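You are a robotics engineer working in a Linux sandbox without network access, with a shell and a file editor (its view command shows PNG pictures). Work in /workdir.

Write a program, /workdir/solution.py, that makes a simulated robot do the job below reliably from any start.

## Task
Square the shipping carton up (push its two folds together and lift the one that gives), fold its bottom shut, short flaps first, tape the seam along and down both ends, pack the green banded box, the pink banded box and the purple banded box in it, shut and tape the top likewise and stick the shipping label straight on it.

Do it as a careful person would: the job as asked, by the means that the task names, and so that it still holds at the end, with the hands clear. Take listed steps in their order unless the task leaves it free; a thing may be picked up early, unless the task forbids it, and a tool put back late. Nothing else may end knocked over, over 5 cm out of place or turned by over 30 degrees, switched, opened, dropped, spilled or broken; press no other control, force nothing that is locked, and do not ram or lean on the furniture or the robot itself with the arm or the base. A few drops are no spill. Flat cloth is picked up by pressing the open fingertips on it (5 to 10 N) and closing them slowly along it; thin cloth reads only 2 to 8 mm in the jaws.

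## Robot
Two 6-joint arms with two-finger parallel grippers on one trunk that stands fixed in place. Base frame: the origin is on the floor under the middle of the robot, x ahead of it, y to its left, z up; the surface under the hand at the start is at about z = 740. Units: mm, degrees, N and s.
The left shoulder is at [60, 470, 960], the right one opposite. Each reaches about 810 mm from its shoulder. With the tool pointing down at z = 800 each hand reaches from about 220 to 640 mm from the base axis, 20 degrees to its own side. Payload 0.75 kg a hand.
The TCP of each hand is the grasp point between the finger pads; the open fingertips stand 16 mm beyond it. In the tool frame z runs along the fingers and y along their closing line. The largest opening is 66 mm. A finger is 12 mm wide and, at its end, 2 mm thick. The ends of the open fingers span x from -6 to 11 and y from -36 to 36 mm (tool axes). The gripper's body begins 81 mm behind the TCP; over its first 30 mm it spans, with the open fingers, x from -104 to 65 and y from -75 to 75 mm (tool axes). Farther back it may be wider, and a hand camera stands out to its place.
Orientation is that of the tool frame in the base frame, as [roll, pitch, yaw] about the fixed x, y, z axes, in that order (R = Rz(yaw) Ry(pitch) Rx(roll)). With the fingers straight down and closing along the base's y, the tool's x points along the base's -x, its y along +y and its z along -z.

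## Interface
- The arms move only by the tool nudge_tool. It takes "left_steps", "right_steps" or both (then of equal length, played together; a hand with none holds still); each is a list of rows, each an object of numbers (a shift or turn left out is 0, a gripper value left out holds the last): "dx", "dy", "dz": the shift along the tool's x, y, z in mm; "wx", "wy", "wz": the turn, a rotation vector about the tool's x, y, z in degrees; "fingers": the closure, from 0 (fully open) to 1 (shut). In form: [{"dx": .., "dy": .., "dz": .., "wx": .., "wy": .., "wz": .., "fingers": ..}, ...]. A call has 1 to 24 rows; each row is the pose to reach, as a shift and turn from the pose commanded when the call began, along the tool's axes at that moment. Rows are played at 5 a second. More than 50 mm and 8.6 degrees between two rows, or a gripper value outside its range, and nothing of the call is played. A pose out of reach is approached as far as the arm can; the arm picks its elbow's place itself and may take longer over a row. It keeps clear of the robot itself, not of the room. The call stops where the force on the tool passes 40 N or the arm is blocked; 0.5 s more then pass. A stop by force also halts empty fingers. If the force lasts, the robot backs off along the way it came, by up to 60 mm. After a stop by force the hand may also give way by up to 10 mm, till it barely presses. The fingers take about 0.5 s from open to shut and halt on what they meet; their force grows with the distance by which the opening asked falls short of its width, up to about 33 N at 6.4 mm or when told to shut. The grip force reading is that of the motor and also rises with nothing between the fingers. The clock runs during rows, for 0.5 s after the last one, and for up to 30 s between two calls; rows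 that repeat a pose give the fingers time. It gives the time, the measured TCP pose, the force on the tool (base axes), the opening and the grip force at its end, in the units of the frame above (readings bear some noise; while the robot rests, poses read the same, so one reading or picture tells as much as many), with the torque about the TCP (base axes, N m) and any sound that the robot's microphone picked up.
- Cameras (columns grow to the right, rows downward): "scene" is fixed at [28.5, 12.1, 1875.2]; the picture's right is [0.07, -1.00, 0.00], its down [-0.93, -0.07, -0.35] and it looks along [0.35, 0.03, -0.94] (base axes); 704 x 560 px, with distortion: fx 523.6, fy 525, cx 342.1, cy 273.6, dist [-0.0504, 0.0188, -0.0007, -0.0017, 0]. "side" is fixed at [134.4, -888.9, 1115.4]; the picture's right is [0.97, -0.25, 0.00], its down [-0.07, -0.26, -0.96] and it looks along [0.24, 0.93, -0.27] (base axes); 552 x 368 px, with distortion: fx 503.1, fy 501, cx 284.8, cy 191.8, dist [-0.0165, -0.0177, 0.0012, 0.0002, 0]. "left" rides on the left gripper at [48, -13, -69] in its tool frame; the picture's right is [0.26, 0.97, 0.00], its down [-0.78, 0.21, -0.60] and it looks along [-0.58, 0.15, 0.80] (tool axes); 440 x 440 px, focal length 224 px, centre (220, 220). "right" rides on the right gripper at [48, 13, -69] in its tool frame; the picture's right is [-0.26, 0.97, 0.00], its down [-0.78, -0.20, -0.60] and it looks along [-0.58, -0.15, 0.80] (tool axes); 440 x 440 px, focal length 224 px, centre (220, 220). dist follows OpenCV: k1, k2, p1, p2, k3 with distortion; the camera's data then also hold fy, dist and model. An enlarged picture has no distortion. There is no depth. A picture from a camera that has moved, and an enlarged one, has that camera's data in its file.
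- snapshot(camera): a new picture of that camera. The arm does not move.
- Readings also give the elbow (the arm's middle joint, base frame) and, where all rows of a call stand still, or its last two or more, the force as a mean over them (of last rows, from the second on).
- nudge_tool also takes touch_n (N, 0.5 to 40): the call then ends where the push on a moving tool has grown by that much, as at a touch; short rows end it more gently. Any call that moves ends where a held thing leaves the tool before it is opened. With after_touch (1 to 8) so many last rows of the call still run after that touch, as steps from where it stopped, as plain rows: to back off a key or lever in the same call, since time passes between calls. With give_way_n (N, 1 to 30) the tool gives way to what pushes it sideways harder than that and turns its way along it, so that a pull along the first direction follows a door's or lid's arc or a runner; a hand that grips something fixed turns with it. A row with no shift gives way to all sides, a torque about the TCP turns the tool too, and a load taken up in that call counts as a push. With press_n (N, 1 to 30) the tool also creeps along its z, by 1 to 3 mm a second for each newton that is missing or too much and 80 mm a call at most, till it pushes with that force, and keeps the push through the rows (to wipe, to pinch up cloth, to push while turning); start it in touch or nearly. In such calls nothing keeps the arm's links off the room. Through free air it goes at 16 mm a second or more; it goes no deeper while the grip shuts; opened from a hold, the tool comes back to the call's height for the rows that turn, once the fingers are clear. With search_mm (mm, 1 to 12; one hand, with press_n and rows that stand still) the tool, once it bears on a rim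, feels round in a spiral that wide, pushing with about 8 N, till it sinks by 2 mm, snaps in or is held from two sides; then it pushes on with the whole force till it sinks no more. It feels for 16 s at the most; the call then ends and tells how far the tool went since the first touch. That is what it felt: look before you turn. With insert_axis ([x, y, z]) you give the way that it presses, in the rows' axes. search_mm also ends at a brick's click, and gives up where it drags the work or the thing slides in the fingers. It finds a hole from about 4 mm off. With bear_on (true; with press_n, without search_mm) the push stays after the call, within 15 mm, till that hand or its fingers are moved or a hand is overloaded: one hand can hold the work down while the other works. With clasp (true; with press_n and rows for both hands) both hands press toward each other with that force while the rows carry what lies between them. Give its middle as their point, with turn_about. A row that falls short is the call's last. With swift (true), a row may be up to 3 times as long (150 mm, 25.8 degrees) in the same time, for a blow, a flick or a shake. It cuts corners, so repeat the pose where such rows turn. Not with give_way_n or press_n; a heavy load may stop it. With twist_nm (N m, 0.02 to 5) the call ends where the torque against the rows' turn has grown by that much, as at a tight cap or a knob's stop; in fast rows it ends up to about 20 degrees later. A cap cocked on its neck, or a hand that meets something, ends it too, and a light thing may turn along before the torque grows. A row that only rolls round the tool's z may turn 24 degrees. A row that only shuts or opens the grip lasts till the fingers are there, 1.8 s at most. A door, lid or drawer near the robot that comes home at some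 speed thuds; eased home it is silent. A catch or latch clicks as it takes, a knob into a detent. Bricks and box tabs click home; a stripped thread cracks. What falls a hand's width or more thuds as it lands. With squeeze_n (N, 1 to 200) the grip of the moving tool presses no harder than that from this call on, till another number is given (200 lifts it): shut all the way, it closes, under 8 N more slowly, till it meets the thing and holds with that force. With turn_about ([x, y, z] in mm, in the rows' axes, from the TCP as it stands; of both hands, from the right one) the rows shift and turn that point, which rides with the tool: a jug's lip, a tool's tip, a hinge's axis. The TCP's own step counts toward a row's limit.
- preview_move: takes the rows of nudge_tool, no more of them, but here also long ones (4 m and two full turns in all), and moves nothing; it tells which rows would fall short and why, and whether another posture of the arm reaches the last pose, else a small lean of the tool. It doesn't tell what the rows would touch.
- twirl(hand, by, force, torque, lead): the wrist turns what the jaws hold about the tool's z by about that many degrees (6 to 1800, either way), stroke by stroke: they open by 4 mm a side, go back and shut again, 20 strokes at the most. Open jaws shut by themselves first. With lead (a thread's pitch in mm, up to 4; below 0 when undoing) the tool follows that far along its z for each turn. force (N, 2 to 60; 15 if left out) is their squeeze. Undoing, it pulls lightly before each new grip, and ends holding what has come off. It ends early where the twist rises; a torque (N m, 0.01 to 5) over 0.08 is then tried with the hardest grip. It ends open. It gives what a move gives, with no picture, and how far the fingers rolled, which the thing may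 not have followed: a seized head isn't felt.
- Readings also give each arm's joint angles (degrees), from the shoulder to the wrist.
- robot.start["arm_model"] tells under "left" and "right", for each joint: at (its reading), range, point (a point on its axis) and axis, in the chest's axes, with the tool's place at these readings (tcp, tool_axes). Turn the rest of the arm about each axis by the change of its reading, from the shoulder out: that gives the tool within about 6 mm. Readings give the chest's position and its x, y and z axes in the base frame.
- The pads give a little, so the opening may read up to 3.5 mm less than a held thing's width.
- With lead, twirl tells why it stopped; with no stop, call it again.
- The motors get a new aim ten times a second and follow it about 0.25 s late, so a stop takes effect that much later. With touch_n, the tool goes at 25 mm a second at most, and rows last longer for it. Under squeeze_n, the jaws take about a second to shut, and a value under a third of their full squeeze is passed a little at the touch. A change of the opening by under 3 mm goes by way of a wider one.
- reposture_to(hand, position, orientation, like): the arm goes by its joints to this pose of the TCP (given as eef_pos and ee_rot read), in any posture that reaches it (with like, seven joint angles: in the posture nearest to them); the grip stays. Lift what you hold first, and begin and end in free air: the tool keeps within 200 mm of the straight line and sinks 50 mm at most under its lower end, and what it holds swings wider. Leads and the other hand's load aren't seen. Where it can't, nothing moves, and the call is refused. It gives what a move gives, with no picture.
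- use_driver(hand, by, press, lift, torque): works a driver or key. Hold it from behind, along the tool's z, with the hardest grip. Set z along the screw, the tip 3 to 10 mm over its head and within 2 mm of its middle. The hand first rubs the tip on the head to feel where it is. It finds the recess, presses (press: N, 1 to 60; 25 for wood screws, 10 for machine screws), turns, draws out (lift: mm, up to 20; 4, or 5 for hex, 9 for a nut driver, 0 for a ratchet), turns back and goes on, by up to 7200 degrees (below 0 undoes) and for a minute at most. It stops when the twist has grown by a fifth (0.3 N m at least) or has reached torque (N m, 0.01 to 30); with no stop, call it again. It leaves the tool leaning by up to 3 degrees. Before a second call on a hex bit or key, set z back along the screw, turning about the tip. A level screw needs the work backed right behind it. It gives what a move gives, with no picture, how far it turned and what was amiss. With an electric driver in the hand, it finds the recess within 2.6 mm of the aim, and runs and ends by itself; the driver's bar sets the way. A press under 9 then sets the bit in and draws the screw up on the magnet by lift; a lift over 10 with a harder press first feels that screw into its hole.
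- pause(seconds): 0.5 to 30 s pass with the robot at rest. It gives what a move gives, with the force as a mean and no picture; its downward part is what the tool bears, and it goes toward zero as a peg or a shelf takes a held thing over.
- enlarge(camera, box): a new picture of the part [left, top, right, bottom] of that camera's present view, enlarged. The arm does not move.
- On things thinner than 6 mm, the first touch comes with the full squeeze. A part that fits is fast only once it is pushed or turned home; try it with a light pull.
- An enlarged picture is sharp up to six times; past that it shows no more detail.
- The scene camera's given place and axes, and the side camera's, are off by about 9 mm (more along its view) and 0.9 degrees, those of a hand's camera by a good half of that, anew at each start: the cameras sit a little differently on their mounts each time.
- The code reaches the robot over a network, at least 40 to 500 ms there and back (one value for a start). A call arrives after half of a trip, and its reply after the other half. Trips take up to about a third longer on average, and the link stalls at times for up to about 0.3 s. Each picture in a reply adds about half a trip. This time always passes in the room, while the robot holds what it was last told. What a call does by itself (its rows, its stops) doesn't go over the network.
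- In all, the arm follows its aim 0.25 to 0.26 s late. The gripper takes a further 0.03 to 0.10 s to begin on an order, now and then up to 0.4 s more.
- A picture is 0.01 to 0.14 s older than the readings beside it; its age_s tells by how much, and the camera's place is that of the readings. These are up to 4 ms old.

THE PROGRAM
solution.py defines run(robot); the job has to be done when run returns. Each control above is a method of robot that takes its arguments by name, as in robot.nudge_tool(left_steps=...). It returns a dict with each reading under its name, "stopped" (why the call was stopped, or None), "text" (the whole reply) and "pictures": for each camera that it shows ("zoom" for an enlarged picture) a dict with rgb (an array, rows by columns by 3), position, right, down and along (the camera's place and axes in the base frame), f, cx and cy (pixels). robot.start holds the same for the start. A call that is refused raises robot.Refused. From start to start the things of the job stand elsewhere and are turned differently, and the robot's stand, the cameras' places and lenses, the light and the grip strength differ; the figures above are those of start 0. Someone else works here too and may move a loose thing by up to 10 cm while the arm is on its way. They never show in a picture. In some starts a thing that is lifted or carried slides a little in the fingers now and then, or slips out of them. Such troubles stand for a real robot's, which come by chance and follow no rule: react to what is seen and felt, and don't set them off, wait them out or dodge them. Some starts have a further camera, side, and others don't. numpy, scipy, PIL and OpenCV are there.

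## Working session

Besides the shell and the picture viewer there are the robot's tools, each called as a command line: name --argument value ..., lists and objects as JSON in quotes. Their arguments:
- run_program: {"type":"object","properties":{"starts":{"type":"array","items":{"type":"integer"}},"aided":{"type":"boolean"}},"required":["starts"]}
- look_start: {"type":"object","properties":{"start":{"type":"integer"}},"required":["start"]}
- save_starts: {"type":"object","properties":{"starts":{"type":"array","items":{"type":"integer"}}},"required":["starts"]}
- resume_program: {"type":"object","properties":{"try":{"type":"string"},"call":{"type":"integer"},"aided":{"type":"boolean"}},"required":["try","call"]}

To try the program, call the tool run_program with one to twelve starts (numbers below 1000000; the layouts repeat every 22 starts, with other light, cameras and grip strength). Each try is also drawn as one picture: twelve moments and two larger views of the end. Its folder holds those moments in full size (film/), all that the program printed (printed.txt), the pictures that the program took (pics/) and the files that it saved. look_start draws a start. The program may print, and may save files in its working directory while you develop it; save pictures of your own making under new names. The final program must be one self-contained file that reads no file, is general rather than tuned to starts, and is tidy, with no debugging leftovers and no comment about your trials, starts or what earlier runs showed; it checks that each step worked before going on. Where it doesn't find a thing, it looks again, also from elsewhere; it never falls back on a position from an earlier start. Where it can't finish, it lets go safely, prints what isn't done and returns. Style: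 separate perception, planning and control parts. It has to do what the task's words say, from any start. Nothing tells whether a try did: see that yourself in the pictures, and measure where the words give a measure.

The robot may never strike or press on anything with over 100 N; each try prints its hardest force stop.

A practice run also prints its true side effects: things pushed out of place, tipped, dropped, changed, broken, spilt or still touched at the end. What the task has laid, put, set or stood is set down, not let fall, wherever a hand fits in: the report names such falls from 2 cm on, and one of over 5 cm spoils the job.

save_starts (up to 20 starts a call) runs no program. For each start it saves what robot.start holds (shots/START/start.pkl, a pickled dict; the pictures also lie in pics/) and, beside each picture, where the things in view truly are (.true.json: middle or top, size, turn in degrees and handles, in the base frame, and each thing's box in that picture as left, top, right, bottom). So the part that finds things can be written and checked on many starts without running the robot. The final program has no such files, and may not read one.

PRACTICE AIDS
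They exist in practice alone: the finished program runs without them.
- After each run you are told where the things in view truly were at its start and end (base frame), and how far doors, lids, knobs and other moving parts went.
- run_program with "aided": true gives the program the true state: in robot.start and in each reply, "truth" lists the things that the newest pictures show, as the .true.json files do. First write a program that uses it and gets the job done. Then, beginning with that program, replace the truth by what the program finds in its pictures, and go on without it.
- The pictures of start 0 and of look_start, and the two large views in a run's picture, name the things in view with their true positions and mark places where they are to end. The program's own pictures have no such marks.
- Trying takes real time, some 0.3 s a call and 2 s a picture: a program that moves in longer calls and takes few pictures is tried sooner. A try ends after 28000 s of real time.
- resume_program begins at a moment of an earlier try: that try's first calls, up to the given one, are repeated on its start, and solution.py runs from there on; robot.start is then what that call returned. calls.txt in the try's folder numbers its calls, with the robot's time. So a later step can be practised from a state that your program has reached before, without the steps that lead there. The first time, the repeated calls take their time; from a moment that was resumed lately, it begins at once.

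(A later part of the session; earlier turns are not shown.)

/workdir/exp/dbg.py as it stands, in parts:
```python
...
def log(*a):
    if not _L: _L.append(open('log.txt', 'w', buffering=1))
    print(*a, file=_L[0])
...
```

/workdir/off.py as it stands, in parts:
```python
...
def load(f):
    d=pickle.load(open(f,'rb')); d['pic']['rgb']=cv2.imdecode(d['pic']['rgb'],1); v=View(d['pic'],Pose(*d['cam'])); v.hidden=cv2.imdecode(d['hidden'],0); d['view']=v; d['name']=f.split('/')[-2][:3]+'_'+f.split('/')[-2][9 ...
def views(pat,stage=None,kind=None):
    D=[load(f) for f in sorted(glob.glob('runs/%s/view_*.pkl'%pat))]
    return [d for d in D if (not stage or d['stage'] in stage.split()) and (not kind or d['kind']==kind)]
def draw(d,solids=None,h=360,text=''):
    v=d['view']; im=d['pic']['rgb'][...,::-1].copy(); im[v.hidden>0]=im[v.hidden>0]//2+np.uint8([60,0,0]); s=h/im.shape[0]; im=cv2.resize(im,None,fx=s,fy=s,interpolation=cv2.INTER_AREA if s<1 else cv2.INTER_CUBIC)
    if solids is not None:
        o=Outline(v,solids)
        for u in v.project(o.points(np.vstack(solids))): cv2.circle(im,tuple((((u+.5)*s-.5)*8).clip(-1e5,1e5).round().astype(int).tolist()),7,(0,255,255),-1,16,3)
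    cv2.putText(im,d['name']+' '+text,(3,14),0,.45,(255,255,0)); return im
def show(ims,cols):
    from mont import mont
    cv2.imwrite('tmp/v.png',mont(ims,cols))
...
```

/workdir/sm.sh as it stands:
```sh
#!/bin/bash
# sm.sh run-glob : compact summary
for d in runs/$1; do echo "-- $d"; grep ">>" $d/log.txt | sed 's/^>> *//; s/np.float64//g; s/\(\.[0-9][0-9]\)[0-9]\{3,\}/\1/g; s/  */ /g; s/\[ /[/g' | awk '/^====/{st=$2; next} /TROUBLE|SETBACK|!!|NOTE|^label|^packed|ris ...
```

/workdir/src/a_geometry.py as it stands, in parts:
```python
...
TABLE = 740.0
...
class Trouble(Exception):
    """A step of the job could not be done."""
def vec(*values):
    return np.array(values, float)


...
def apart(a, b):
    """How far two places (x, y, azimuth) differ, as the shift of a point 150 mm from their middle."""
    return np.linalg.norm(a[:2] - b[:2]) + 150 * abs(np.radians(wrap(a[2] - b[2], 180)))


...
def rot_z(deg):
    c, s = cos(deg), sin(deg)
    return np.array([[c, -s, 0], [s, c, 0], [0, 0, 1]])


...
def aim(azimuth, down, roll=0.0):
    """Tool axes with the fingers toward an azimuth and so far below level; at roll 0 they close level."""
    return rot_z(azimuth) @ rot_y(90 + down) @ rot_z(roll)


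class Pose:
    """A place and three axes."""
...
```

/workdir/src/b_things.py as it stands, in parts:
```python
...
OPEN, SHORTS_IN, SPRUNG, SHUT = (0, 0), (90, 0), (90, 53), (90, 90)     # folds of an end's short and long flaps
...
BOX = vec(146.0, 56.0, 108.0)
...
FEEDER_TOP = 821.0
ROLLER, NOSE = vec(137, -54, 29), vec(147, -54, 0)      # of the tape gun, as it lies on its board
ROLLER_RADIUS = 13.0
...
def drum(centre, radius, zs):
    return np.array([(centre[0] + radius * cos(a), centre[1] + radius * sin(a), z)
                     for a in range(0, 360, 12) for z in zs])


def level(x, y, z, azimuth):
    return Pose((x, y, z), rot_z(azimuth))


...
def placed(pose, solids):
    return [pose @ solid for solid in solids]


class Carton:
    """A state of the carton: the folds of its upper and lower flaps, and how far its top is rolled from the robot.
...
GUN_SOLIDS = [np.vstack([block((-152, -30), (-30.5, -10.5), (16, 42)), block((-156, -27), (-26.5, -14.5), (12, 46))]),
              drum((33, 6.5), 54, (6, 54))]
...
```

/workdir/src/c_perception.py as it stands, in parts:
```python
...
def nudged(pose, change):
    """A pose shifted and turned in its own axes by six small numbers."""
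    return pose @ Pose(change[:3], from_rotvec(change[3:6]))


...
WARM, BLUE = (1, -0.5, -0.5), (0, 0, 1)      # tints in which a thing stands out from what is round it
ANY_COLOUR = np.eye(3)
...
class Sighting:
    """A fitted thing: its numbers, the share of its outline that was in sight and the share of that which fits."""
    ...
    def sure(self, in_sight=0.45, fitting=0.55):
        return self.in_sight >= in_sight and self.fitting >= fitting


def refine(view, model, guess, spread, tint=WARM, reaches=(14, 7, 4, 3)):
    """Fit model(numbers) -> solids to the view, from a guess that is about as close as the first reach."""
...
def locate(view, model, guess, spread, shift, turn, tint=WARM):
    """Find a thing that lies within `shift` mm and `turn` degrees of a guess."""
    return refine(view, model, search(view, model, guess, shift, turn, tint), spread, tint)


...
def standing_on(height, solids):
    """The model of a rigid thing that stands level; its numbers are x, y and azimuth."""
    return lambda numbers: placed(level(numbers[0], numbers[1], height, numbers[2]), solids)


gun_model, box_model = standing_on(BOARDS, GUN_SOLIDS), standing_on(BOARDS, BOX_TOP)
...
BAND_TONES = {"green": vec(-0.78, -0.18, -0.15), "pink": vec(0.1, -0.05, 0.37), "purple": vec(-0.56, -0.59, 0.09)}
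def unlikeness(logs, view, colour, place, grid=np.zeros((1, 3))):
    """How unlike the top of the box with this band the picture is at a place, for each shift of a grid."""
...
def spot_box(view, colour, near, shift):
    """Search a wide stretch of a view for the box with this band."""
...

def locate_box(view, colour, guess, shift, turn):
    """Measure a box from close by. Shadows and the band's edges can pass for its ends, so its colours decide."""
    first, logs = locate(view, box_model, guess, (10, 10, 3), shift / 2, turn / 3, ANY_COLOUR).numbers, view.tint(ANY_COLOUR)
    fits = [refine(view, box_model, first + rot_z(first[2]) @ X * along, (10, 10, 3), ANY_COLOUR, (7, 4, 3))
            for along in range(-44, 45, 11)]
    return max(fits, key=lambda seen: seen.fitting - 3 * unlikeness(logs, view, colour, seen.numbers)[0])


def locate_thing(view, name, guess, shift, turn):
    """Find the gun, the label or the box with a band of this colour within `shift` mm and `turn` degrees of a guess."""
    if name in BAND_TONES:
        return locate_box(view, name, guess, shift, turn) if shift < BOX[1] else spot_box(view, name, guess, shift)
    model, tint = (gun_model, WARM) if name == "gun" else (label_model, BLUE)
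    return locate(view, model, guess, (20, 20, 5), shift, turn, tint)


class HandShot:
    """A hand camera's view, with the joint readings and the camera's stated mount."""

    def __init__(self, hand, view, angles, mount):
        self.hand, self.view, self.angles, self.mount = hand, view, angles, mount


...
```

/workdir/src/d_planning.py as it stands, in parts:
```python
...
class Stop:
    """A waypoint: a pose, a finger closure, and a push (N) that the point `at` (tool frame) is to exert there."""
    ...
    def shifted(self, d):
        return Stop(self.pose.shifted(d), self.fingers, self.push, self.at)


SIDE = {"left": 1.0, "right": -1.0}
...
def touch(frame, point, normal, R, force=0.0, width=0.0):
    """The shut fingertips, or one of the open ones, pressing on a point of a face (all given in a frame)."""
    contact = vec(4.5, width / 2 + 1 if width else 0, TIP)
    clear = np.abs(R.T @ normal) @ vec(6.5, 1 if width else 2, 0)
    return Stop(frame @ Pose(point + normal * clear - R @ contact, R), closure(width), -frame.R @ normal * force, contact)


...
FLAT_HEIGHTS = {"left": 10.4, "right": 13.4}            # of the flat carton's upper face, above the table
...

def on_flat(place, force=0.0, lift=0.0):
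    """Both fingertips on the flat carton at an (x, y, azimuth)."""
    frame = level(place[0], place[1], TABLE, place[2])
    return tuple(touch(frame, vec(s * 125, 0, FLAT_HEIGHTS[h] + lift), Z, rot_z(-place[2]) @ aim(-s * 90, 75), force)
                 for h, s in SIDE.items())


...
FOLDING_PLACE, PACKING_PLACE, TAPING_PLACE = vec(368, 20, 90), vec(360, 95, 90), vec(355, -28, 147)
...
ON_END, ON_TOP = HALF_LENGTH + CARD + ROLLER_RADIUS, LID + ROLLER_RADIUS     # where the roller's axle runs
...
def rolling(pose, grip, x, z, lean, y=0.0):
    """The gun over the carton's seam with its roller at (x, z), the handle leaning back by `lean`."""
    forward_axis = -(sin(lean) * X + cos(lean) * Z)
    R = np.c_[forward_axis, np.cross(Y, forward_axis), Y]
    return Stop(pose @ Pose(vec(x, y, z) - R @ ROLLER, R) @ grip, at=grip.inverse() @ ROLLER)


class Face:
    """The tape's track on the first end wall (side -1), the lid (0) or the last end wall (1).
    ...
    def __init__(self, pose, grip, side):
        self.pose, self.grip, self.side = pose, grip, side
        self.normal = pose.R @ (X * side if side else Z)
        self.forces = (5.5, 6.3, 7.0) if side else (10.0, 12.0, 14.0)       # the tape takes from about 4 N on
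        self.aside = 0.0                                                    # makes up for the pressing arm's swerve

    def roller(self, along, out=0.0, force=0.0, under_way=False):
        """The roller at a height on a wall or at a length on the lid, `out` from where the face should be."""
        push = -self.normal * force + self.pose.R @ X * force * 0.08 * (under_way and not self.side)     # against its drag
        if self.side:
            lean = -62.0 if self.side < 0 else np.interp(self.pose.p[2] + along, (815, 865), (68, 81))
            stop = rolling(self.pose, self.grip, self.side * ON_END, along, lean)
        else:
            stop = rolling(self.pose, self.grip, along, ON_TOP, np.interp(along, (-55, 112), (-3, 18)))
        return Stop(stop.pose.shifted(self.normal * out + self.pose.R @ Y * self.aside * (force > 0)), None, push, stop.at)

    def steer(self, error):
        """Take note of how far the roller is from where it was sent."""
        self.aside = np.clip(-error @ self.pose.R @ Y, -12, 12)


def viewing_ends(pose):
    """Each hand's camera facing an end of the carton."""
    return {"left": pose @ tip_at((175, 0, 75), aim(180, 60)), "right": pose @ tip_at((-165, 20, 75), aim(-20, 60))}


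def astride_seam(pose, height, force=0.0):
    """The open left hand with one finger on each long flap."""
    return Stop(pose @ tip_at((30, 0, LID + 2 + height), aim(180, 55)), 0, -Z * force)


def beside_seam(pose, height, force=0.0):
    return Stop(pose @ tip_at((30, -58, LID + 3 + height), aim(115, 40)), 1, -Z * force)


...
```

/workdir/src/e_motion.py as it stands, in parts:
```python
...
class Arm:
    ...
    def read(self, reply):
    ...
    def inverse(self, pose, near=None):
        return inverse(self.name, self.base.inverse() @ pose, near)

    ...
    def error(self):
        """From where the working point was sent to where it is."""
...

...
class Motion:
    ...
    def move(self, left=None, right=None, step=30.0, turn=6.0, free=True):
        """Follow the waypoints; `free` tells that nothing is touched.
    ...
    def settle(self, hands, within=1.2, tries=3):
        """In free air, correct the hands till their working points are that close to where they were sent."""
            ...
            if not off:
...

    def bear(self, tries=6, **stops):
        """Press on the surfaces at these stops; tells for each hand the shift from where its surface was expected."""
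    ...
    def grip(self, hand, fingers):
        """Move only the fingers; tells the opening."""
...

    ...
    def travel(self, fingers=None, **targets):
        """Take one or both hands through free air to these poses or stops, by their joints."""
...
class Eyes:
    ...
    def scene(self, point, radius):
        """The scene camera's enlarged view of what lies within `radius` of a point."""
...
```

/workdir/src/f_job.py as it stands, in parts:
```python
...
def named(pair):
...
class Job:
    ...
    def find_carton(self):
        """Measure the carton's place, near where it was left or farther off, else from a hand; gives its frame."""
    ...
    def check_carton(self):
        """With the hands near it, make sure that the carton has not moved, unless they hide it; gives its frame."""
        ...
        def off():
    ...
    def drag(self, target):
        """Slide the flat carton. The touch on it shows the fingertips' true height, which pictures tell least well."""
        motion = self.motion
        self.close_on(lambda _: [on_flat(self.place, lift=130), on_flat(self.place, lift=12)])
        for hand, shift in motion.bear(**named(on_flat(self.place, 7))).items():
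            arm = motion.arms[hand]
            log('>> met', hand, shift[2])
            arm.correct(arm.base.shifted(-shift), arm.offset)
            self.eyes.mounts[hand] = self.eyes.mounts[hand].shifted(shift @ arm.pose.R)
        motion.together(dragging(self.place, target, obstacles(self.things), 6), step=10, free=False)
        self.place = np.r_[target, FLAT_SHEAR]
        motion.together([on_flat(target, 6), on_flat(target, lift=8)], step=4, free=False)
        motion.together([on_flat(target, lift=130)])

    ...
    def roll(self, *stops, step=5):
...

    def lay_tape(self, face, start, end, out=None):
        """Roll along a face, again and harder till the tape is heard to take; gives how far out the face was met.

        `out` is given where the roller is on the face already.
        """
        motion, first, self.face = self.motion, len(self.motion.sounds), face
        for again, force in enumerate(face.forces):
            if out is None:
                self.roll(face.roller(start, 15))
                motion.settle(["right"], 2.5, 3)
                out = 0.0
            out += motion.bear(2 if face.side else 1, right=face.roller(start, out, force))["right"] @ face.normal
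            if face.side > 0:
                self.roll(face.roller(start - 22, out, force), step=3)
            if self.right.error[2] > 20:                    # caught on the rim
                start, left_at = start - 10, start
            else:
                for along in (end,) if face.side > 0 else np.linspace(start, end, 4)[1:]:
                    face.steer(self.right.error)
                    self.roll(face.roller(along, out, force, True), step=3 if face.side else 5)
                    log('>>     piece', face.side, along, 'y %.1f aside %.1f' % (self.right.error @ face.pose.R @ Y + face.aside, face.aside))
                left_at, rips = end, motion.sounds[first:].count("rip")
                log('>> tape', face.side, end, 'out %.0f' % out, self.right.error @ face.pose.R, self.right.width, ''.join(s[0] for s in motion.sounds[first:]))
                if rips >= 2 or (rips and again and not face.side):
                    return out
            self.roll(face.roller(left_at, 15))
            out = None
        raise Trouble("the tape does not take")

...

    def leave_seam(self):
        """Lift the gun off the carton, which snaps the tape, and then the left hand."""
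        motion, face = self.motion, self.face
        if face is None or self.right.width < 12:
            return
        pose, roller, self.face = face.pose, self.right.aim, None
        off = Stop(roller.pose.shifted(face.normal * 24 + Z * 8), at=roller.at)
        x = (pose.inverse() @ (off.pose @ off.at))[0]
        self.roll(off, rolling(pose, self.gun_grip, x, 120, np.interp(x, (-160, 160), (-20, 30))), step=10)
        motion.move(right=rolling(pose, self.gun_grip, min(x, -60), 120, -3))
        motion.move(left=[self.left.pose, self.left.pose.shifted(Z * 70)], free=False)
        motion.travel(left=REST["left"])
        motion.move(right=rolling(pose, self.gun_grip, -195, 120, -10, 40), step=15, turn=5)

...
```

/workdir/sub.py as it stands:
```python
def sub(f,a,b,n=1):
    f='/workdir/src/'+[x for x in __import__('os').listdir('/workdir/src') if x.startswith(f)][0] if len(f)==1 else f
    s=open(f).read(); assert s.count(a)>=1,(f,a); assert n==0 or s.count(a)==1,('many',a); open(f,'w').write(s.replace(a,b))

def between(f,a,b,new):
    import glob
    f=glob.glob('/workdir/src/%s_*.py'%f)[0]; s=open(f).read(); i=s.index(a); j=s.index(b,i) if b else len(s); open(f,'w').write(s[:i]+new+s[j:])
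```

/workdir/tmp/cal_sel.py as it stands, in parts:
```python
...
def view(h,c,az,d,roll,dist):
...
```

```bash
cd /workdir; ./sm.sh '072*' 'rise\|packed\|label held' | cut -c1-100; cat > tmp/gs.py <<'EOF'
import re,glob,sys
for f in sorted(glob.glob('/workdir/runs/%s/log.txt'%sys.argv[1])):
    row=[];snd=[]
    for l in open(f):
        m=re.match(r'>> GUN (\S+) c (\S+) h (\S+) roller (\S+) est (\S+) (\S+) (\S+)',l)
        if m: row.append('%3.0f/%-3.0f'%(float(m[4]),float(m[7])))
        m=re.match(r'>> tape .* (\w*)$',l)
        if m: snd.append(m[1] or '-')
        if l.startswith('>> ====') and row: print(f[14:25],*row,*snd); row=[];snd=[]
    if row: print(f[14:25],*row,*snd)
EOF
python3 tmp/gs.py '072*'; grep ">>" runs/072_start66/log.txt | sed -n '/==== pink/,$p' | cut -c1-120 | head -30
```

```text
-- runs/072_start66
seal: SETBACK the tape does not take
pink: SETBACK the pink banded box is not to be made out
pink: SETBACK the pink banded box is not to be made out
pink: SETBACK the pink banded box is not to be made out
pink: TROUBLE the pink banded box is not to be made out
-- runs/072_start73
pink: SETBACK the box catches on the carton
-- runs/072_start74
-- runs/072_start75
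seal: !! #206 ['stopped in row 7 (right hand): the force on the tool passed its limit at 40 N (the r
top: !! #369 ['stopped in row 3 (left hand): the force on the tool passed its limit at 44 N (the rea
-- runs/072_start76
-- runs/072_start77
top: !! #364 ['stopped in row 3 (left hand): the held thing left the tool; the commanded pose is now
-- runs/072_start78
-- runs/072_start79
seal2: !! #466 ['stopped in row 7 (right hand): the force on the tool passed its limit at 40 N (the 
072_start66  11/-2    7/-1   15/-0    5/-1    4/-0    6/-0    6/1     9/2     4/-1    6/-0    4/1   r rrrr - r s s s rrr rrr rrr rrr rrr rrr
072_start73   0/-1   -2/1     0/1     2/0    -0/-2    1/-0    1/1    -4/0   rrr rr rrr rrr rrr rr
072_start73   1/-0   -0/0     0/1     1/-0    2/-1    2/0     3/-2    0/-0  rrr rr rr rrr rrr rr
072_start74   6/-1    7/0     4/-1    4/1     2/-3    4/-0    4/-1    5/0   rr rr rrr rrr rrr rr
072_start74   4/1     4/2     3/-1    2/-2    3/-1    4/0     4/-1    5/-0  rr rr rrr rrr rrr rr
072_start75   5/-1    5/0     8/0     6/-0   10/3     9/1     5/-2    1/-0  rrr rr rrr rrr rrr rr
072_start75   3/-0   -1/-1    2/-1    4/1     4/-0    5/-1    2/-1    5/0   rrr rr rrr rrr rrr rrr
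072_start76   8/-0    5/0     4/-0    8/0     7/0     9/2     9/-0    6/-1  rr rr rr rrr rrr rr
072_start76   1/-1   -1/-0    1/1     4/0     1/-0    4/-0    3/-1    5/1   rr rrr rr rrr rrr rr
072_start77   8/-0    4/-1    3/-0    3/-1    2/-1    4/0     0/-1   -3/-1  rr rr rrr rrr rrr rr
072_start77   5/0    -2/-2   -0/0     2/-0    5/2     7/2     4/-2    3/-1  rr rr rr rrr rrr rr
072_start78   6/-1    3/-0   -2/-2   -0/-0    0/-2    3/-0    2/-0    6/1   rr rr rrr rrr rrr rr
072_start78   2/0    -0/-0   -3/-1   -1/1    -0/0    -0/-0   -1/-2   -2/-0  rr rr rrr rrr rrr rr
072_start79   5/-2    1/-1    3/-1    2/0     0/-3    1/-0    0/-2   -2/-1  rrr rr rrr rrr rrr rr
072_start79   1/-1    0/0     3/-0    5/2     6/0     4/-0    4/-1    4/1   rr rr rrr rrr rrr rr
>> ==== pink #425 t963
>>     #426 true [355.9  97.1 806.3] az 88.0 up [  0   0 100] th 88 leB=90 frT=3
>>     seen [361.2  93.3  87.7  88. ] 1.00 0.82
>>     homed [575.1 437.1  68.6] [576.5 435.6  69. ] 0.79 0.54
>>     #431 true [356.   97.  806.3] az 88.0 up [  0   0 100] th 88 baB=90 leB=90 frT=3
>>     unlike pink 0.01
>>     spot pink [575.2 437.   68.6] 1.00 0.98
>>     homed [575.2 437.   68.6] [576.6 436.1  68.5] 0.81 0.54
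>>     #437 true [356.   97.  806.3] az 88.0 up [  0   0 100] th 88 baB=90 leB=90 frT=3
>>     unlike pink 0.01
>>     spot pink [575.2 437.   68.6] 1.00 0.97
>>     homed [575.2 437.   68.6] [576.6 436.1  68.8] 0.81 0.54
>>     #443 true [356.   97.  806.3] az 88.0 up [  0   0 100] th 88 baB=90 leB=90 frT=3
>>     unlike pink 0.01
>>     spot pink [575.2 437.   68.6] 1.00 0.98
>>     homed [575.2 437.   68.6] [573.2 436.8  68.5] 0.80 0.59
>>     #449 true [356.   97.  806.3] az 88.0 up [  0   0 100] th 88 baB=90 leB=90 frT=3
>>     unlike pink 0.01
>>     spot pink [575.2 437.   68.6] 1.00 0.97
>> SETBACK the pink banded box is not to be made out
>>     #453 true [355.9  97.1 806.3] az 88.0 up [  0   0 100] th 88 leB=90 frT=3
>>     seen [361.2  93.2  87.7  88. ] 1.00 0.82
>>     homed [575.2 437.   68.6] [576.8 436.1  68.8] 0.80 0.54
>>     #458 true [356.   97.  806.3] az 88.0 up [  0   0 100] th 88 baB=90 leB=90 frT=3
>>     unlike pink 0.01
>>     spot pink [575.2 437.   68.6] 1.00 0.96
>>     homed [575.2 437.   68.6] [576.7 435.8  68.6] 0.81 0.54
>>     #464 true [356.   97.  806.3] az 88.0 up [  0   0 100] th 88 baB=90 leB=90 frT=3
>>     unlike pink 0.01
>>     spot pink [575.2 437.   68.6] 1.00 0.98
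```

```bash
cd /workdir && cat > tmp/t12.py <<'EOF'
exec(open('/workdir/off.py').read())
D=[d for d in views('072_start66','green pink','hand')][:8]
ims=[]
for d in D:
    if d['arms']['left'][2]<60: continue
    c=d['stage']; t=[v for k,v in d['T'].items() if k.startswith(c)][0]
    s=locate_box(d['view'],c,vec(*t['centre'][:2],t['yaw']),42,12)
    print(d['name'],s.numbers,t['centre'],t['yaw'],s.in_sight,s.fitting)
    ims.append(draw(d,box_model(s.numbers),600))
show(ims[:2],2)
EOF
OMP_NUM_THREADS=1 python3 tmp/t12.py; grep ">> cal\|>> met\|>> table" runs/072_start66/log.txt runs/069_start66/log.txt; grep -h "homed" runs/06[89]*/log.txt runs/072*/log.txt | awk '{print $NF}' | sort | uniq -c | paste -sd' ' | tr -s ' '
```

```text
072_66#398 [ 480.8  474.  -113.8] [474.0, 476.0, 800.0] -113.0 0.803921568627451 0.6585365853658537
072_66#428 [ 573.5  436.8 -111.6] [567.0, 440.0, 800.0] -111.0 0.803921568627451 0.573170731707317
072_66#434 [ 573.7  437.3 -111.7] [567.0, 440.0, 800.0] -111.0 0.8137254901960784 0.5662650602409639
runs/072_start66/log.txt:>> cal [391.5  55.1 126.4] 0.91 16
runs/072_start66/log.txt:>> met left 0.836239016969671
runs/072_start66/log.txt:>> met right -1.4906541728853426
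runs/072_start66/log.txt:>> met left 0.3941286590237496
runs/072_start66/log.txt:>> met right -0.039589578752384114
runs/072_start66/log.txt:>> met left 0.008985773810309183
runs/072_start66/log.txt:>> met right -0.14777019141763503
runs/072_start66/log.txt:>> table [0.  0.  0.5] [0.  0.  0.4]
runs/069_start66/log.txt:>> cal [391.7  55.2 126.3] 0.91 16
runs/069_start66/log.txt:>> met left 0.9675129172068182
runs/069_start66/log.txt:>> met right -1.2619660426003065
runs/069_start66/log.txt:>> met left 6.140269964059485
runs/069_start66/log.txt:>> met right -3.39861892626584
runs/069_start66/log.txt:>> table [ 0.   0.  -5.9] [0.  0.  3.6]
runs/069_start66/log.txt:>> met left -1.1140995292088292
runs/069_start66/log.txt:>> met right 0.27085260879232465
runs/069_start66/log.txt:>> table [ 0.   0.  -4.7] [0.  0.  2.5]
 7 0.54 1 0.56 3 0.57 1 0.59 1 0.66 2 0.69 2 0.70 2 0.71 2 0.73 1 0.75 1 0.76 2 0.77 2 0.78 2 0.79 4 0.80 4 0.81 3 0.82 3 0.83 5 0.84 7 0.85 10 0.86 9 0.87 7 0.88 12 0.89 5 0.90 7 0.91 5 0.92 10 0.93 5 0.94 9 0.95 12 0.96 9 0.97 22 0.98 10 0.99 18 1.00
```

View /workdir/tmp/v.png

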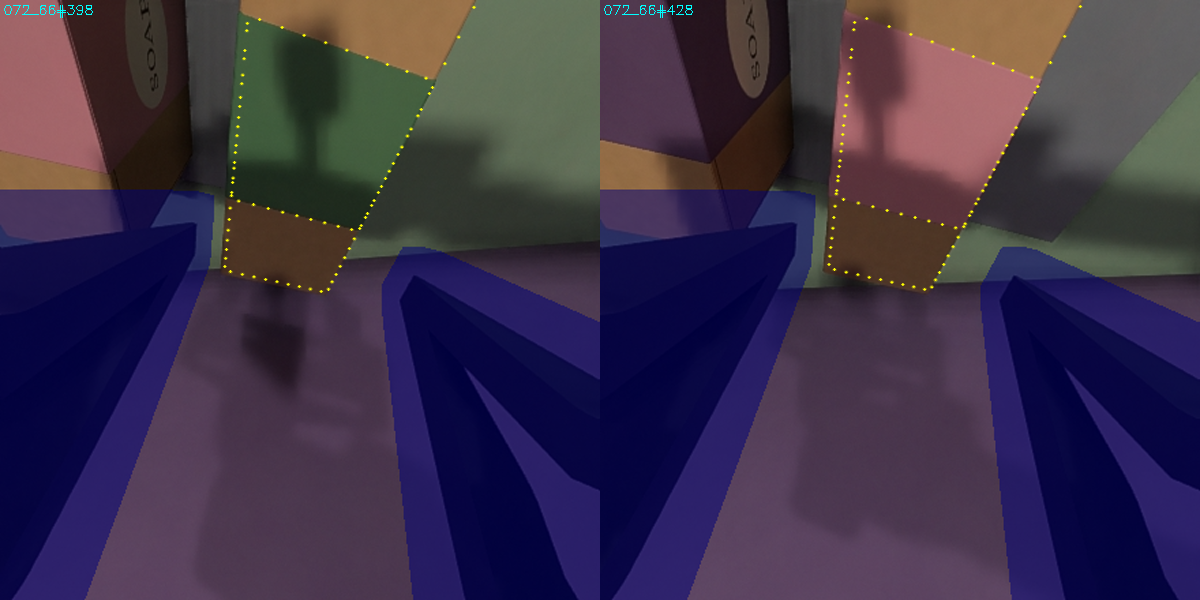

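```bash
cd /workdir && for d in runs/06[789]* runs/072*; do echo ${d#runs/} $(grep ">> met\|>> table" $d/log.txt | sed 's/>> met left/L/; s/>> met right/R/; s/>> table/T/; s/\[ *-\?0\. *-\?0\. *//g; s/\]//g; s/\(\.[0-9]\)[0-9]*/\1/g' | paste -sd' '); done | tr -s ' '; cat > tmp/t13.py <<'EOF'
exec(open('/workdir/off.py').read())
ims=[]
for r in ('072_start66','072_start75'):
  for f in sorted(glob.glob('runs/%s/gun_*.pkl'%r))[:8 if '75' in r else 2]:
    what,p,R,Pp,PR=pickle.load(open(f,'rb')); d=load(f.replace('gun_','view_'))
    if what in('on0_0','on0_112'): continue
    ims.append(draw(d,placed(Pose(p,R),GUN_SOLIDS+[drum(ROLLER,13,(4,54))]),330,what))
show(ims,4)
EOF
OMP_NUM_THREADS=1 python3 tmp/t13.py
```

```text
067_start47 L 0.9 R -0.4 T 1.4 6.1
067_start50 L -0.2 R -1.2 L 0.3 R 0.0 T 0.3 -0.2
067_start52 L -0.6 R 1.5 L -0.1 R -0.1 T 0.5 6.6
067_start53 L 0.8 R 1.8 T 0. -0.4
067_start55 L 0.1 R -0.9 L 0.2 R -0.4 T -0.1 -0.1
067_start56 L -1.0 R -0.8 L 0.2 R 0.0 T 0.2 -0.
067_start57 L 1.8 R -1.2 T 0.2 -0.4
067_start58 L -0.3 R 0.5 T 0.4 -0.1
068_start56 L -0.2 R -1.4 L -0.3 R 0.0 T 0.7 -0.
068_start59 L 7.9 R -2.0 T -6.1 3.1 T -6.4 3.
068_start60 L 2.1 R 0.3 T -0.1 0.2
068_start61 L 1.4 R -0.7 T -0.3 -0.2
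068_start62 L -0.4 R -0.3 T -0.1 0.2
068_start63 L -3.2 R -0.7 T -0. 0.4
068_start64 L -0.0 R -1.0 T 0.2 -0.2
068_start65 L -0.5 R -1.1 T 0.2 -0.5
069_start60 L 1.0 R 0.5 T 0.3 0.1
069_start66 L 0.9 R -1.2 L 6.1 R -3.3 T -5.9 3.6 L -1.1 R 0.2 T -4.7 2.5
069_start67 L 1.2 R 0.2 L 0.3 R -0.1 T 0.5 0.2
069_start68 L 0.2 R -0.2 T -0.1 6.
069_start69 L -0.5 R 0.4 T 0.7 6.6
069_start70 L 2.7 R -0.7 T 0. -0.1
069_start71 L 1.8 R 0.0 T -0.1 0.3
069_start72 L 0.1 R -1.8 L -0.0 R -0.2 T 0.5 0.3
072_start66 L 0.8 R -1.4 L 0.3 R -0.0 L 0.0 R -0.1 T 0.5 0.4
072_start73 L -0.9 R -0.0 T 0.8 -0.2
072_start74 L 2.3 R 0.0 T -1.1 5.8
072_start75 L 1.4 R -1.6 T -0. 0.4
072_start76 L -0.5 R -0.9 L 2.1 R -1.0 T -1.4 1.
072_start77 L 0.0 R -1.1 T 0.2 -0.2
072_start78 L 1.9 R 1.1 T 0.1 -0.5
072_start79 L -0.0 R -0.3 T 0.4 -0.3
```

View /workdir/tmp/v.png

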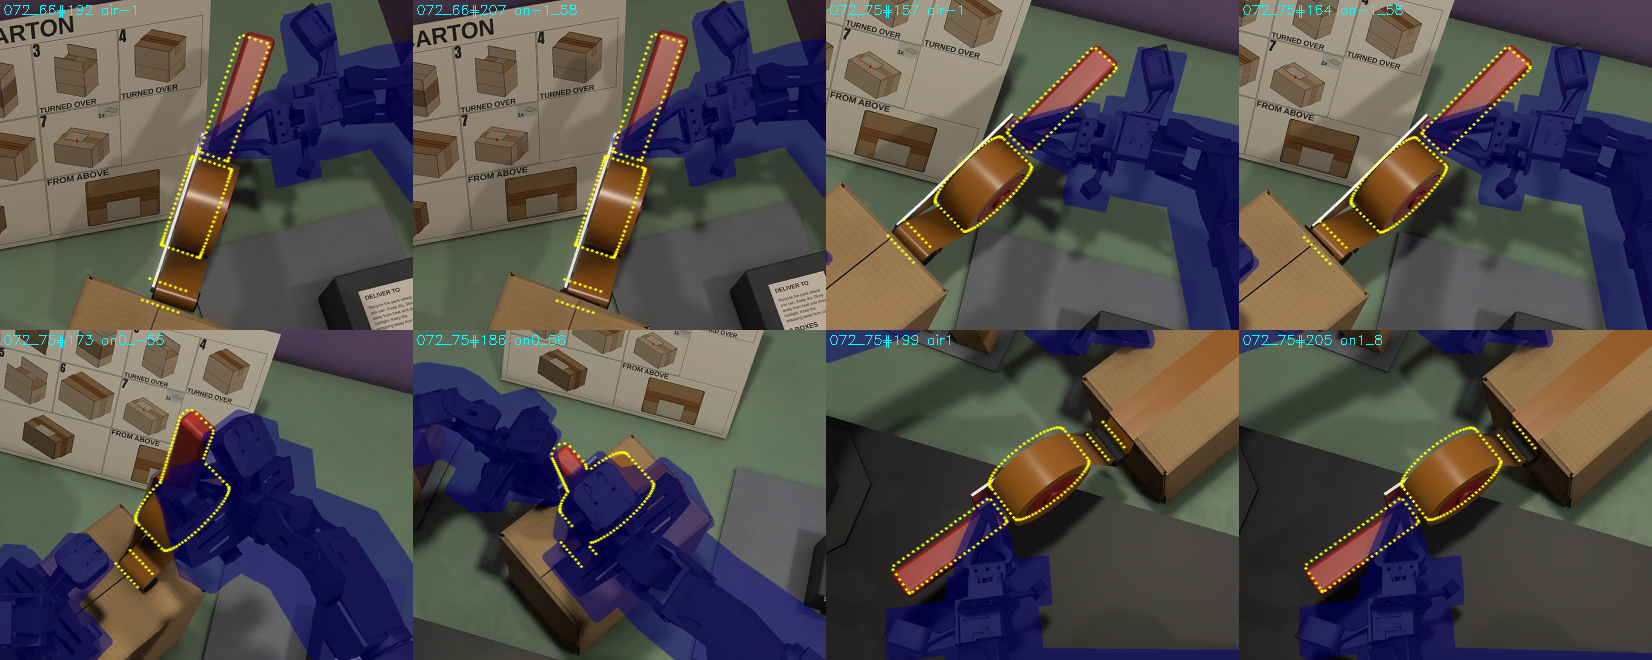

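```bash
cd /workdir && cat > tmp/ed72.py <<'EOF'
from sub import sub, between
sub('c', '''def locate_packed_box(view, frame):''', '''def locate_held_gun(view, frame):
    """Measure how the gun stands against this frame; the numbers are a shift and a rotation vector in it."""
    return refine(view, lambda x: placed(nudged(frame, x), GUN_SOLIDS), np.zeros(6), (6, 3, 10, 0.5, 3, 1.5))


def locate_packed_box(view, frame):''')
EOF
PYTHONPATH=. python3 tmp/ed72.py; cat > tmp/t13.py <<'EOF'
exec(open('/workdir/off.py').read())
E={}; ims=[]
for r in sorted(glob.glob('runs/072*')):
  L=[l for l in open(r+'/log.txt') if l.startswith('>> GUN')]; row=[]
  for f,l in zip(sorted(glob.glob(r+'/gun_*.pkl')),L):
    what,p,R,Pp,PR=pickle.load(open(f,'rb'))
    if what not in('air-1','air1','on-1_58','on1_8'): continue
    d=load(f.replace('gun_','view_')); G=Pose(p,R); s=locate_held_gun(d['view'],G)
    y=(Pose(Pp,PR).inverse()@(nudged(G,s.numbers)@ROLLER))[1]; t=float(l.split()[8])
    row.append('%.0f/%.0f(%.2f)'%(y,t,s.fitting)); E.setdefault(what,[]).append(np.r_[y-t,t,s.in_sight,s.fitting,s.numbers])
  print(r[5:],*row)
for k,v in E.items(): print(k,np.mean(v,0),np.std(v,0))
EOF
OMP_NUM_THREADS=1 python3 tmp/t13.py
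```

```text
072_start66 9/11(0.96) 7/7(0.97) 5/5(0.95) 4/4(0.97) 6/6(0.84) 8/4(0.83)
072_start73 -3/0(0.68) -4/-2(0.69) -3/1(0.82) -3/-4(0.85) 0/1(0.70) -1/-0(0.66) -3/3(0.80) -1/0(0.89)
072_start74 3/6(0.78) 3/7(0.75) 4/4(0.85) 4/5(0.83) 3/4(0.80) 3/4(0.76) 5/4(0.90) 5/5(0.95)
072_start75 2/5(0.82) 3/5(0.88) 5/5(0.87) 7/1(0.87) 0/3(0.81) -2/-1(0.83) 5/2(0.89) 5/5(0.95)
072_start76 3/8(0.58) 1/5(0.56) 5/9(0.65) 3/6(0.63) -1/1(0.63) -4/-1(0.63) 2/3(0.65) 5/5(0.68)
072_start77 2/8(0.63) -2/4(0.64) -6/0(0.65) -6/-3(0.66) 2/5(0.66) -4/-2(0.57) 2/4(0.69) 6/3(0.62)
072_start78 3/6(0.92) 4/3(0.63) 1/2(0.73) 4/6(0.66) 2/2(0.89) 2/-0(0.76) -1/-1(0.90) -0/-2(0.93)
072_start79 -0/5(0.82) -1/1(0.86) 2/0(0.86) 3/-2(0.87) -0/1(0.80) 1/0(0.79) 6/4(0.86) 7/4(0.93)
air-1 [-2.5  4.3  0.8  0.8 -2.3  0.1  1.9  0.  -0.2 -0. ] [1.8 2.9 0.  0.1 1.5 0.2 2.7 0.1 0.6 0.1]
on-1_58 [-1.5  2.1  0.8  0.7 -2.8  0.2  1.5  0.   0.3  0. ] [2.3 2.9 0.  0.1 1.7 0.2 2.5 0.1 0.9 0.1]
air1 [-0.9  3.1  0.8  0.8 -1.4 -0.1  2.3 -0.  -0.4 -0. ] [2.6 2.4 0.  0.1 2.  0.2 2.9 0.1 0.7 0.1]
on1_8 [ 0.9  2.2  0.8  0.8 -1.5 -0.2  2.3 -0.  -0.3 -0.1] [2.5 3.4 0.  0.1 1.9 0.3 2.6 0.  0.7 0.1]
```

```bash
cd /workdir && cat > tmp/ed73.py <<'EOF'
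from sub import sub, between
sub('b', 'vec(137, -54, 29), vec(147, -54, 0)', 'vec(137, -54, 30.5), vec(147, -54, 0)')
between('c', 'def locate_held_gun(', 'def locate_packed_box', '''def locate_held_gun(view, frame):
    """Measure how the gun stands against this frame; the numbers are a shift and a rotation vector in it."""
    return refine(view, lambda x: placed(nudged(frame, x), GUN_SOLIDS), np.zeros(6), (6, 3, 10, 0.5, 3, 1.5))


''')
sub('c', '''    """The model of a rigid thing that stands level; its numbers are x, y and azimuth."""
    return lambda numbers: placed(level(numbers[0], numbers[1], height, numbers[2]), solids)
''', '''    """The model of a rigid thing that stands level; its numbers are x, y, azimuth and, if given, how much higher it seems."""
    return lambda numbers: placed(level(numbers[0], numbers[1], height + sum(numbers[3:]), numbers[2]), solids)
''')
between('c', 'def locate_box(', 'class HandShot', '''def locate_box(view, colour, guess, shift, turn):
    """Measure a box from close by. Shadows and the band's edges can pass for its ends, so its colours decide."""
    first = locate(view, box_model, (*guess, 0), (10, 10, 3, 6), shift / 2, turn / 3, ANY_COLOUR).numbers
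    fits = [refine(view, box_model, first + np.r_[rot_z(first[2]) @ X * along, 0], (10, 10, 3, 6), ANY_COLOUR, (7, 4, 3))
            for along in range(-44, 45, 11)]
    logs = view.tint(ANY_COLOUR)
    return max(fits, key=lambda seen: seen.fitting - 3 * unlikeness(logs, view, colour, seen.numbers)[0])


def locate_thing(view, name, guess, shift, turn):
    """Find the gun, the label or the box with a band of this colour within `shift` mm and `turn` degrees of a guess."""
    if name in BAND_TONES:
        seen = locate_box(view, name, guess, shift, turn) if shift < BOX[1] else spot_box(view, name, guess, shift)
    else:
        model, tint = (gun_model, WARM) if name == "gun" else (label_model, BLUE)
        seen = locate(view, model, (*guess, 0), (20, 20, 5, 3), shift, turn, tint)
    return Sighting(seen.numbers[:3], seen.in_sight, seen.fitting)


''')
between('d', '''        self.forces = (5.5, 6.3, 7.0)''', 'def viewing_ends', '''        self.forces = (5.5, 6.3, 7.0) if side else (10.0, 12.0, 14.0)       # the tape takes from about 4 N on
        self.aside, self.swerve = 0.0, 0.0      # where the roller is wanted, and how far the pressing arm misses that

    def roller(self, along, out=0.0, force=0.0, under_way=False):
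        """The roller at a height on a wall or at a length on the lid, `out` from where the face should be."""
        push = -self.normal * force + self.pose.R @ X * force * 0.08 * (under_way and not self.side)     # against its drag
        y = self.aside - self.swerve * (force > 0)
        if self.side:
            lean = -62.0 if self.side < 0 else np.interp(self.pose.p[2] + along, (815, 865), (68, 81))
            stop = rolling(self.pose, self.grip, self.side * ON_END, along, lean, y)
        else:
            stop = rolling(self.pose, self.grip, along, ON_TOP, np.interp(along, (-55, 112), (-3, 18)), y)
        return Stop(stop.pose.shifted(self.normal * out), None, push, stop.at)

    def steer(self, error):
        """Take note of how far the pressing roller is from where it was sent."""
        self.swerve = np.clip(error @ self.pose.R @ Y, -12, 12)


''')
between('f', '    def lay_tape(', '    def leave_seam', '''    def check_gun(self):
        """Measure how far aside the roller is from where the grip should put it, and take that into the grip."""
        gun = self.right.pose @ self.gun_grip.inverse()
        seen = locate_held_gun(self.eyes.scene(gun.p, 190), gun)
        log('>> gun aside', (nudged(Pose(), seen.numbers) @ ROLLER - ROLLER), '%.2f %.2f' % (seen.in_sight, seen.fitting))
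        if seen.sure(0.4, 0.5):
            self.gun_grip = self.gun_grip.shifted(Z * (ROLLER - nudged(Pose(), seen.numbers) @ ROLLER))

    def hover(self, face, along):
        """Hold the roller just off a face; at the ends the gun is in plain view."""
        self.roll(face.roller(along, 15))
        if face.side:
            self.check_gun()
            face.grip = self.gun_grip
            self.roll(face.roller(along, 15))
        self.motion.settle(["right"], 2.5, 3)

    def lay_tape(self, face, start, end, out=None):
        """Roll along a face till the tape is heard to take, again harder and a little aside if need be.

        Gives how far out the face was met; `out` is given where the roller is on the face already.
        """
        motion, first, self.face = self.motion, len(self.motion.sounds), face
        for again, (force, aside) in enumerate(zip(face.forces, (0, -5, 10))):
            face.aside += aside
            if out is None:
                self.hover(face, start)
                out = 0.0
            out += motion.bear(2 if face.side else 1, right=face.roller(start, out, force))["right"] @ face.normal
            if face.side > 0:
                self.roll(face.roller(start - 22, out, force), step=3)
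            if self.right.error[2] > 20:                    # caught on the rim
                start, left_at = start - 10, start
            else:
                for along in (end,) if face.side > 0 else np.linspace(start, end, 4)[1:]:
                    face.steer(self.right.error)
                    self.roll(face.roller(along, out, force, True), step=3 if face.side else 5)
                left_at, rips = end, motion.sounds[first:].count("rip")
                log('>> tape', face.side, end, 'out %.0f' % out, self.right.error @ face.pose.R, self.right.width, ''.join(s[0] for s in motion.sounds[first:]))
                if rips >= 2 or (rips and again and not face.side):
                    return out
            self.roll(face.roller(left_at, 15))
            out = None
        raise Trouble("the tape does not take")

    def tape(self):
        """Roll the tape up one end, along the seam and down the other end while the left hand holds the flaps down."""
        motion, pose = self.motion, self.find_carton()
        if apart(self.place, TAPING_PLACE) > 22:
            raise Trouble("the carton has moved")

        def gun_at(*where, **aside):
            return rolling(pose, self.gun_grip, *where, **aside)
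        motion.move(right=gun_at(-195, 80, -10, y=60), step=15, turn=5)
        self.face = Face(pose, self.gun_grip, -1)
        motion.travel(left=astride_seam(pose, 95))
        pose = self.check_carton()
        motion.settle(["left"], 2)
        motion.move(left=[astride_seam(pose, 32, 3), astride_seam(pose, 3, 8)], step=8, free=False)
        top = motion.bear(left=astride_seam(pose, 0, 18))["left"][2]
        log('>> top', top)
        if top > 15:
            raise Trouble("the flaps do not lie flat")
        first = Face(pose, self.gun_grip, -1)
        motion.move(right=[gun_at(-165, 40, -30), first.roller(13, 15)], step=15, turn=5)
        self.lay_tape(first, 13, 58)
        lid, last = Face(pose, self.gun_grip, 0), Face(pose, self.gun_grip, 1)
        self.roll(first.roller(62, 2), gun_at(-136, 83, -45), lid.roller(-104, 10), step=4)
        out = motion.bear(1, right=lid.roller(-104, 2, lid.forces[0]))["right"][2] + 2
        out = self.lay_tape(lid, -104, -55, out)
        self.carton = Carton(SHUT, self.carton.lower)
        motion.move(left=[astride_seam(pose, top), astride_seam(pose, 40), beside_seam(pose, 31)], free=False)
        motion.bear(left=beside_seam(pose, top, 18))
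        for start, end in ((-55, 0), (0, 56), (56, 112)):
            out = self.lay_tape(lid, start, end, out)
        self.roll(lid.roller(116, out + 2), gun_at(126, ON_TOP + out + 4, 45), gun_at(146, ON_TOP + out, 62),
                  last.roller(62, 15))
        self.lay_tape(last, 49, 8)

''')
sub('d', '''def on_flat(place, force=0.0, lift=0.0):
    """Both fingertips on the flat carton at an (x, y, azimuth)."""
    frame = level(place[0], place[1], TABLE, place[2])
    return tuple(touch(frame, vec(s * 125, 0, FLAT_HEIGHTS[h] + lift), Z, rot_z(-place[2]) @ aim(-s * 90, 75), force)
                 for h, s in SIDE.items())
''', '''def on_flat(place, force=0.0, lift=0.0):
    """Both fingertips on the flat carton at an (x, y, azimuth)."""
    frame = level(place[0], place[1], TABLE, place[2])
    return tuple(touch(frame, vec(s * 125, 0, FLAT_HEIGHTS[h] + lift), Z, rot_z(-place[2]) @ aim(-s * 90, 75), force)
                 for h, s in SIDE.items())
''')
sub('f', '''        for hand, shift in motion.bear(**named(on_flat(self.place, 7))).items():
''', '''        motion.bear(2, left=on_flat(self.place, 11)[0])                     # it rocks if its right part is pressed first
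        for hand, shift in motion.bear(left=on_flat(self.place, 11)[0], right=on_flat(self.place, 7)[1]).items():
''')
EOF
PYTHONPATH=. python3 tmp/ed73.py; awk '/==== pink/{f=1} f' runs/072_start73/log.txt | sed -n '1,/SETBACK/p' | grep ">>" | cut -c1-130;  grep -B8 -A6 "!! #369" runs/072_start75/log.txt | cut -c1-130; grep -n "^>> met left" -B12 runs/068_start59/log.txt | cut -c1-130
```

```text
>> ==== pink #294 t748
>>     #295 true [362.6  89.4 806.3] az 87.8 up [  0   0 100] th 89 leB=90
>>     seen [360.8  96.3  88.9  89.8] 1.00 0.82
>>     homed [573.3 458.3 172.2] [574.9 454.3 171.6] 0.80 0.76
>> box width 54.0 32.4
>>     #303 true [362.6  89.4 806.3] az 87.8 up [  0   0 100] th 89 leB=90
>>     seen [360.8  96.3  88.9  89.8] 1.00 0.81
>>     #305 true [362.6  89.5 806.3] az 87.8 up [  0   0 100] th 89 leB=90
>>     check [360.5  96.5  89.2  89.9] 0.65 0.74
>> held [ -0.9   0.1   1.7 -10.5   0.4] 0.40 0.66
>> held [ 0.2 -0.  -0.3 -0.2  0.1] 0.39 0.62
>> down 135 [-0.6  0.4  0.6]
>> held [ 0.2 -0.  -0.1 -0.1  0.1] 0.39 0.57
>> down 85 [ 5.   0.9 11.8]
>> SETBACK the box catches on the carton
  #364 t759 l tip 283 248 917 err 0.2 -0.7 1.8 r0.2 F 1 0 4 w66.0 q 10 -3 146 74 62 -136
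  #364 t759 r tip 383 -72 917 err -2.0 1.5 -0.1 r0.2 F 1 -1 4 w0.0 q 34 20 112 86 46 -119
  #365 t760 r tip 383 -72 917 err -0.9 2.4 2.3 r0.2 F -5 -3 2 w0.0 q 34 20 111 86 46 -119
  #366 t762 r tip 383 -72 917 err -0.0 -0.8 0.9 r0.3 F 0 1 3 w0.0 q 33 20 112 86 47 -119
  #367 t766 l tip 283 171 874 err 0.3 0.1 -1.3 r1.0 F -4 1 23 w66.0 q 28 10 143 95 52 -148
  #367 t766 r tip 383 15 872 err 4.3 -0.8 -1.6 r1.4 F 0 3 15 w0.0 q 43 33 99 92 38 -120
  #368 t769 l tip 297 159 893 err 2.6 1.7 -0.8 r4.3 F 4 -4 7 w65.6 q 29 8 138 91 50 -95
  #369 t771 l tip 307 160 891 err -7.3 -2.0 0.9 r6.5 F 0 2 4 w54.0 q 28 9 137 89 52 -82
>>   !! #369 ['stopped in row 3 (left hand): the force on the tool passed its limit at 44 N (the readings are from after the stop)
  #370 t773 l tip 307 160 891 err -4.2 -2.2 0.1 r3.9 F -15 4 26 w51.7 q 28 9 136 89 52 -80
  #370 t773 r tip 383 15 872 err 2.1 -0.7 -2.3 r1.4 F 6 8 16 w0.0 q 43 33 99 93 39 -121
  #371 t774 l tip 312 162 887 err -4.6 -3.5 -0.0 r3.7 F -14 0 28 w41.1 q 28 10 136 89 52 -74
  #372 t776 l tip 315 164 883 err -5.0 -5.1 0.4 r2.3 F -10 -3 29 w31.7 q 27 11 135 89 52 -72
  #373 t782 r tip 301 -33 941 err 3.2 -7.4 -15.1 r1.8 F -4 -8 -1 w0.0 q 62 12 102 -5 39 10
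  #374 t784 r tip 302 56 938 err 1.3 -6.5 -18.5 r1.5 F -4 -10 -2 w0.0 q 70 29 77 -17 52 39
52-  #48 t120 l tip 379 153 765 err -1.7 0.8 -4.3 r0.4 F 10 -7 -5 w0.0 q 39 31 106 23 35 -69
53-  #49 t121 l tip 379 153 765 err 1.4 1.0 -0.1 r0.4 F 5 -3 -6 w0.0 q 39 31 105 22 35 -69
54-  #50 t123 l tip 379 153 753 err 3.9 -0.6 3.8 r0.5 F -5 2 12 w0.0 q 39 32 105 23 34 -70
55-  #50 t123 r tip 380 -89 756 err -1.6 -0.3 -0.1 r0.5 F 2 0 16 w0.1 q 45 37 94 17 41 -59
56-  #51 t124 l tip 379 153 757 err 3.1 -0.3 1.7 r0.3 F 4 -4 0 w0.0 q 39 32 105 23 34 -69
57-  #51 t124 r tip 380 -89 756 err -1.4 -0.2 -0.5 r0.5 F 1 1 12 w0.1 q 45 38 94 17 41 -59
58-  #52 t125 l tip 379 153 759 err 3.2 -0.2 1.0 r0.2 F 3 -4 -2 w0.0 q 39 32 105 23 34 -69
59-  #52 t125 r tip 380 -89 756 err -1.3 -0.3 -0.7 r0.3 F 0 0 12 w0.1 q 45 38 94 17 41 -59
60-  #53 t126 l tip 379 153 760 err 2.9 -0.4 1.2 r0.3 F 2 -2 -2 w0.0 q 39 31 105 23 34 -69
61-  #53 t126 r tip 380 -89 755 err -1.4 -0.4 -0.7 r0.3 F -3 -2 11 w0.1 q 45 38 94 17 41 -59
62-  #54 t127 l tip 379 153 761 err 2.7 -0.1 0.3 r0.2 F 3 -3 -4 w0.0 q 39 31 105 23 34 -69
63-  #54 t127 r tip 380 -89 754 err -1.4 -0.4 -0.1 r0.3 F 1 -1 12 w0.1 q 45 38 94 17 41 -59
64:>> met left 7.933414050089482
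```

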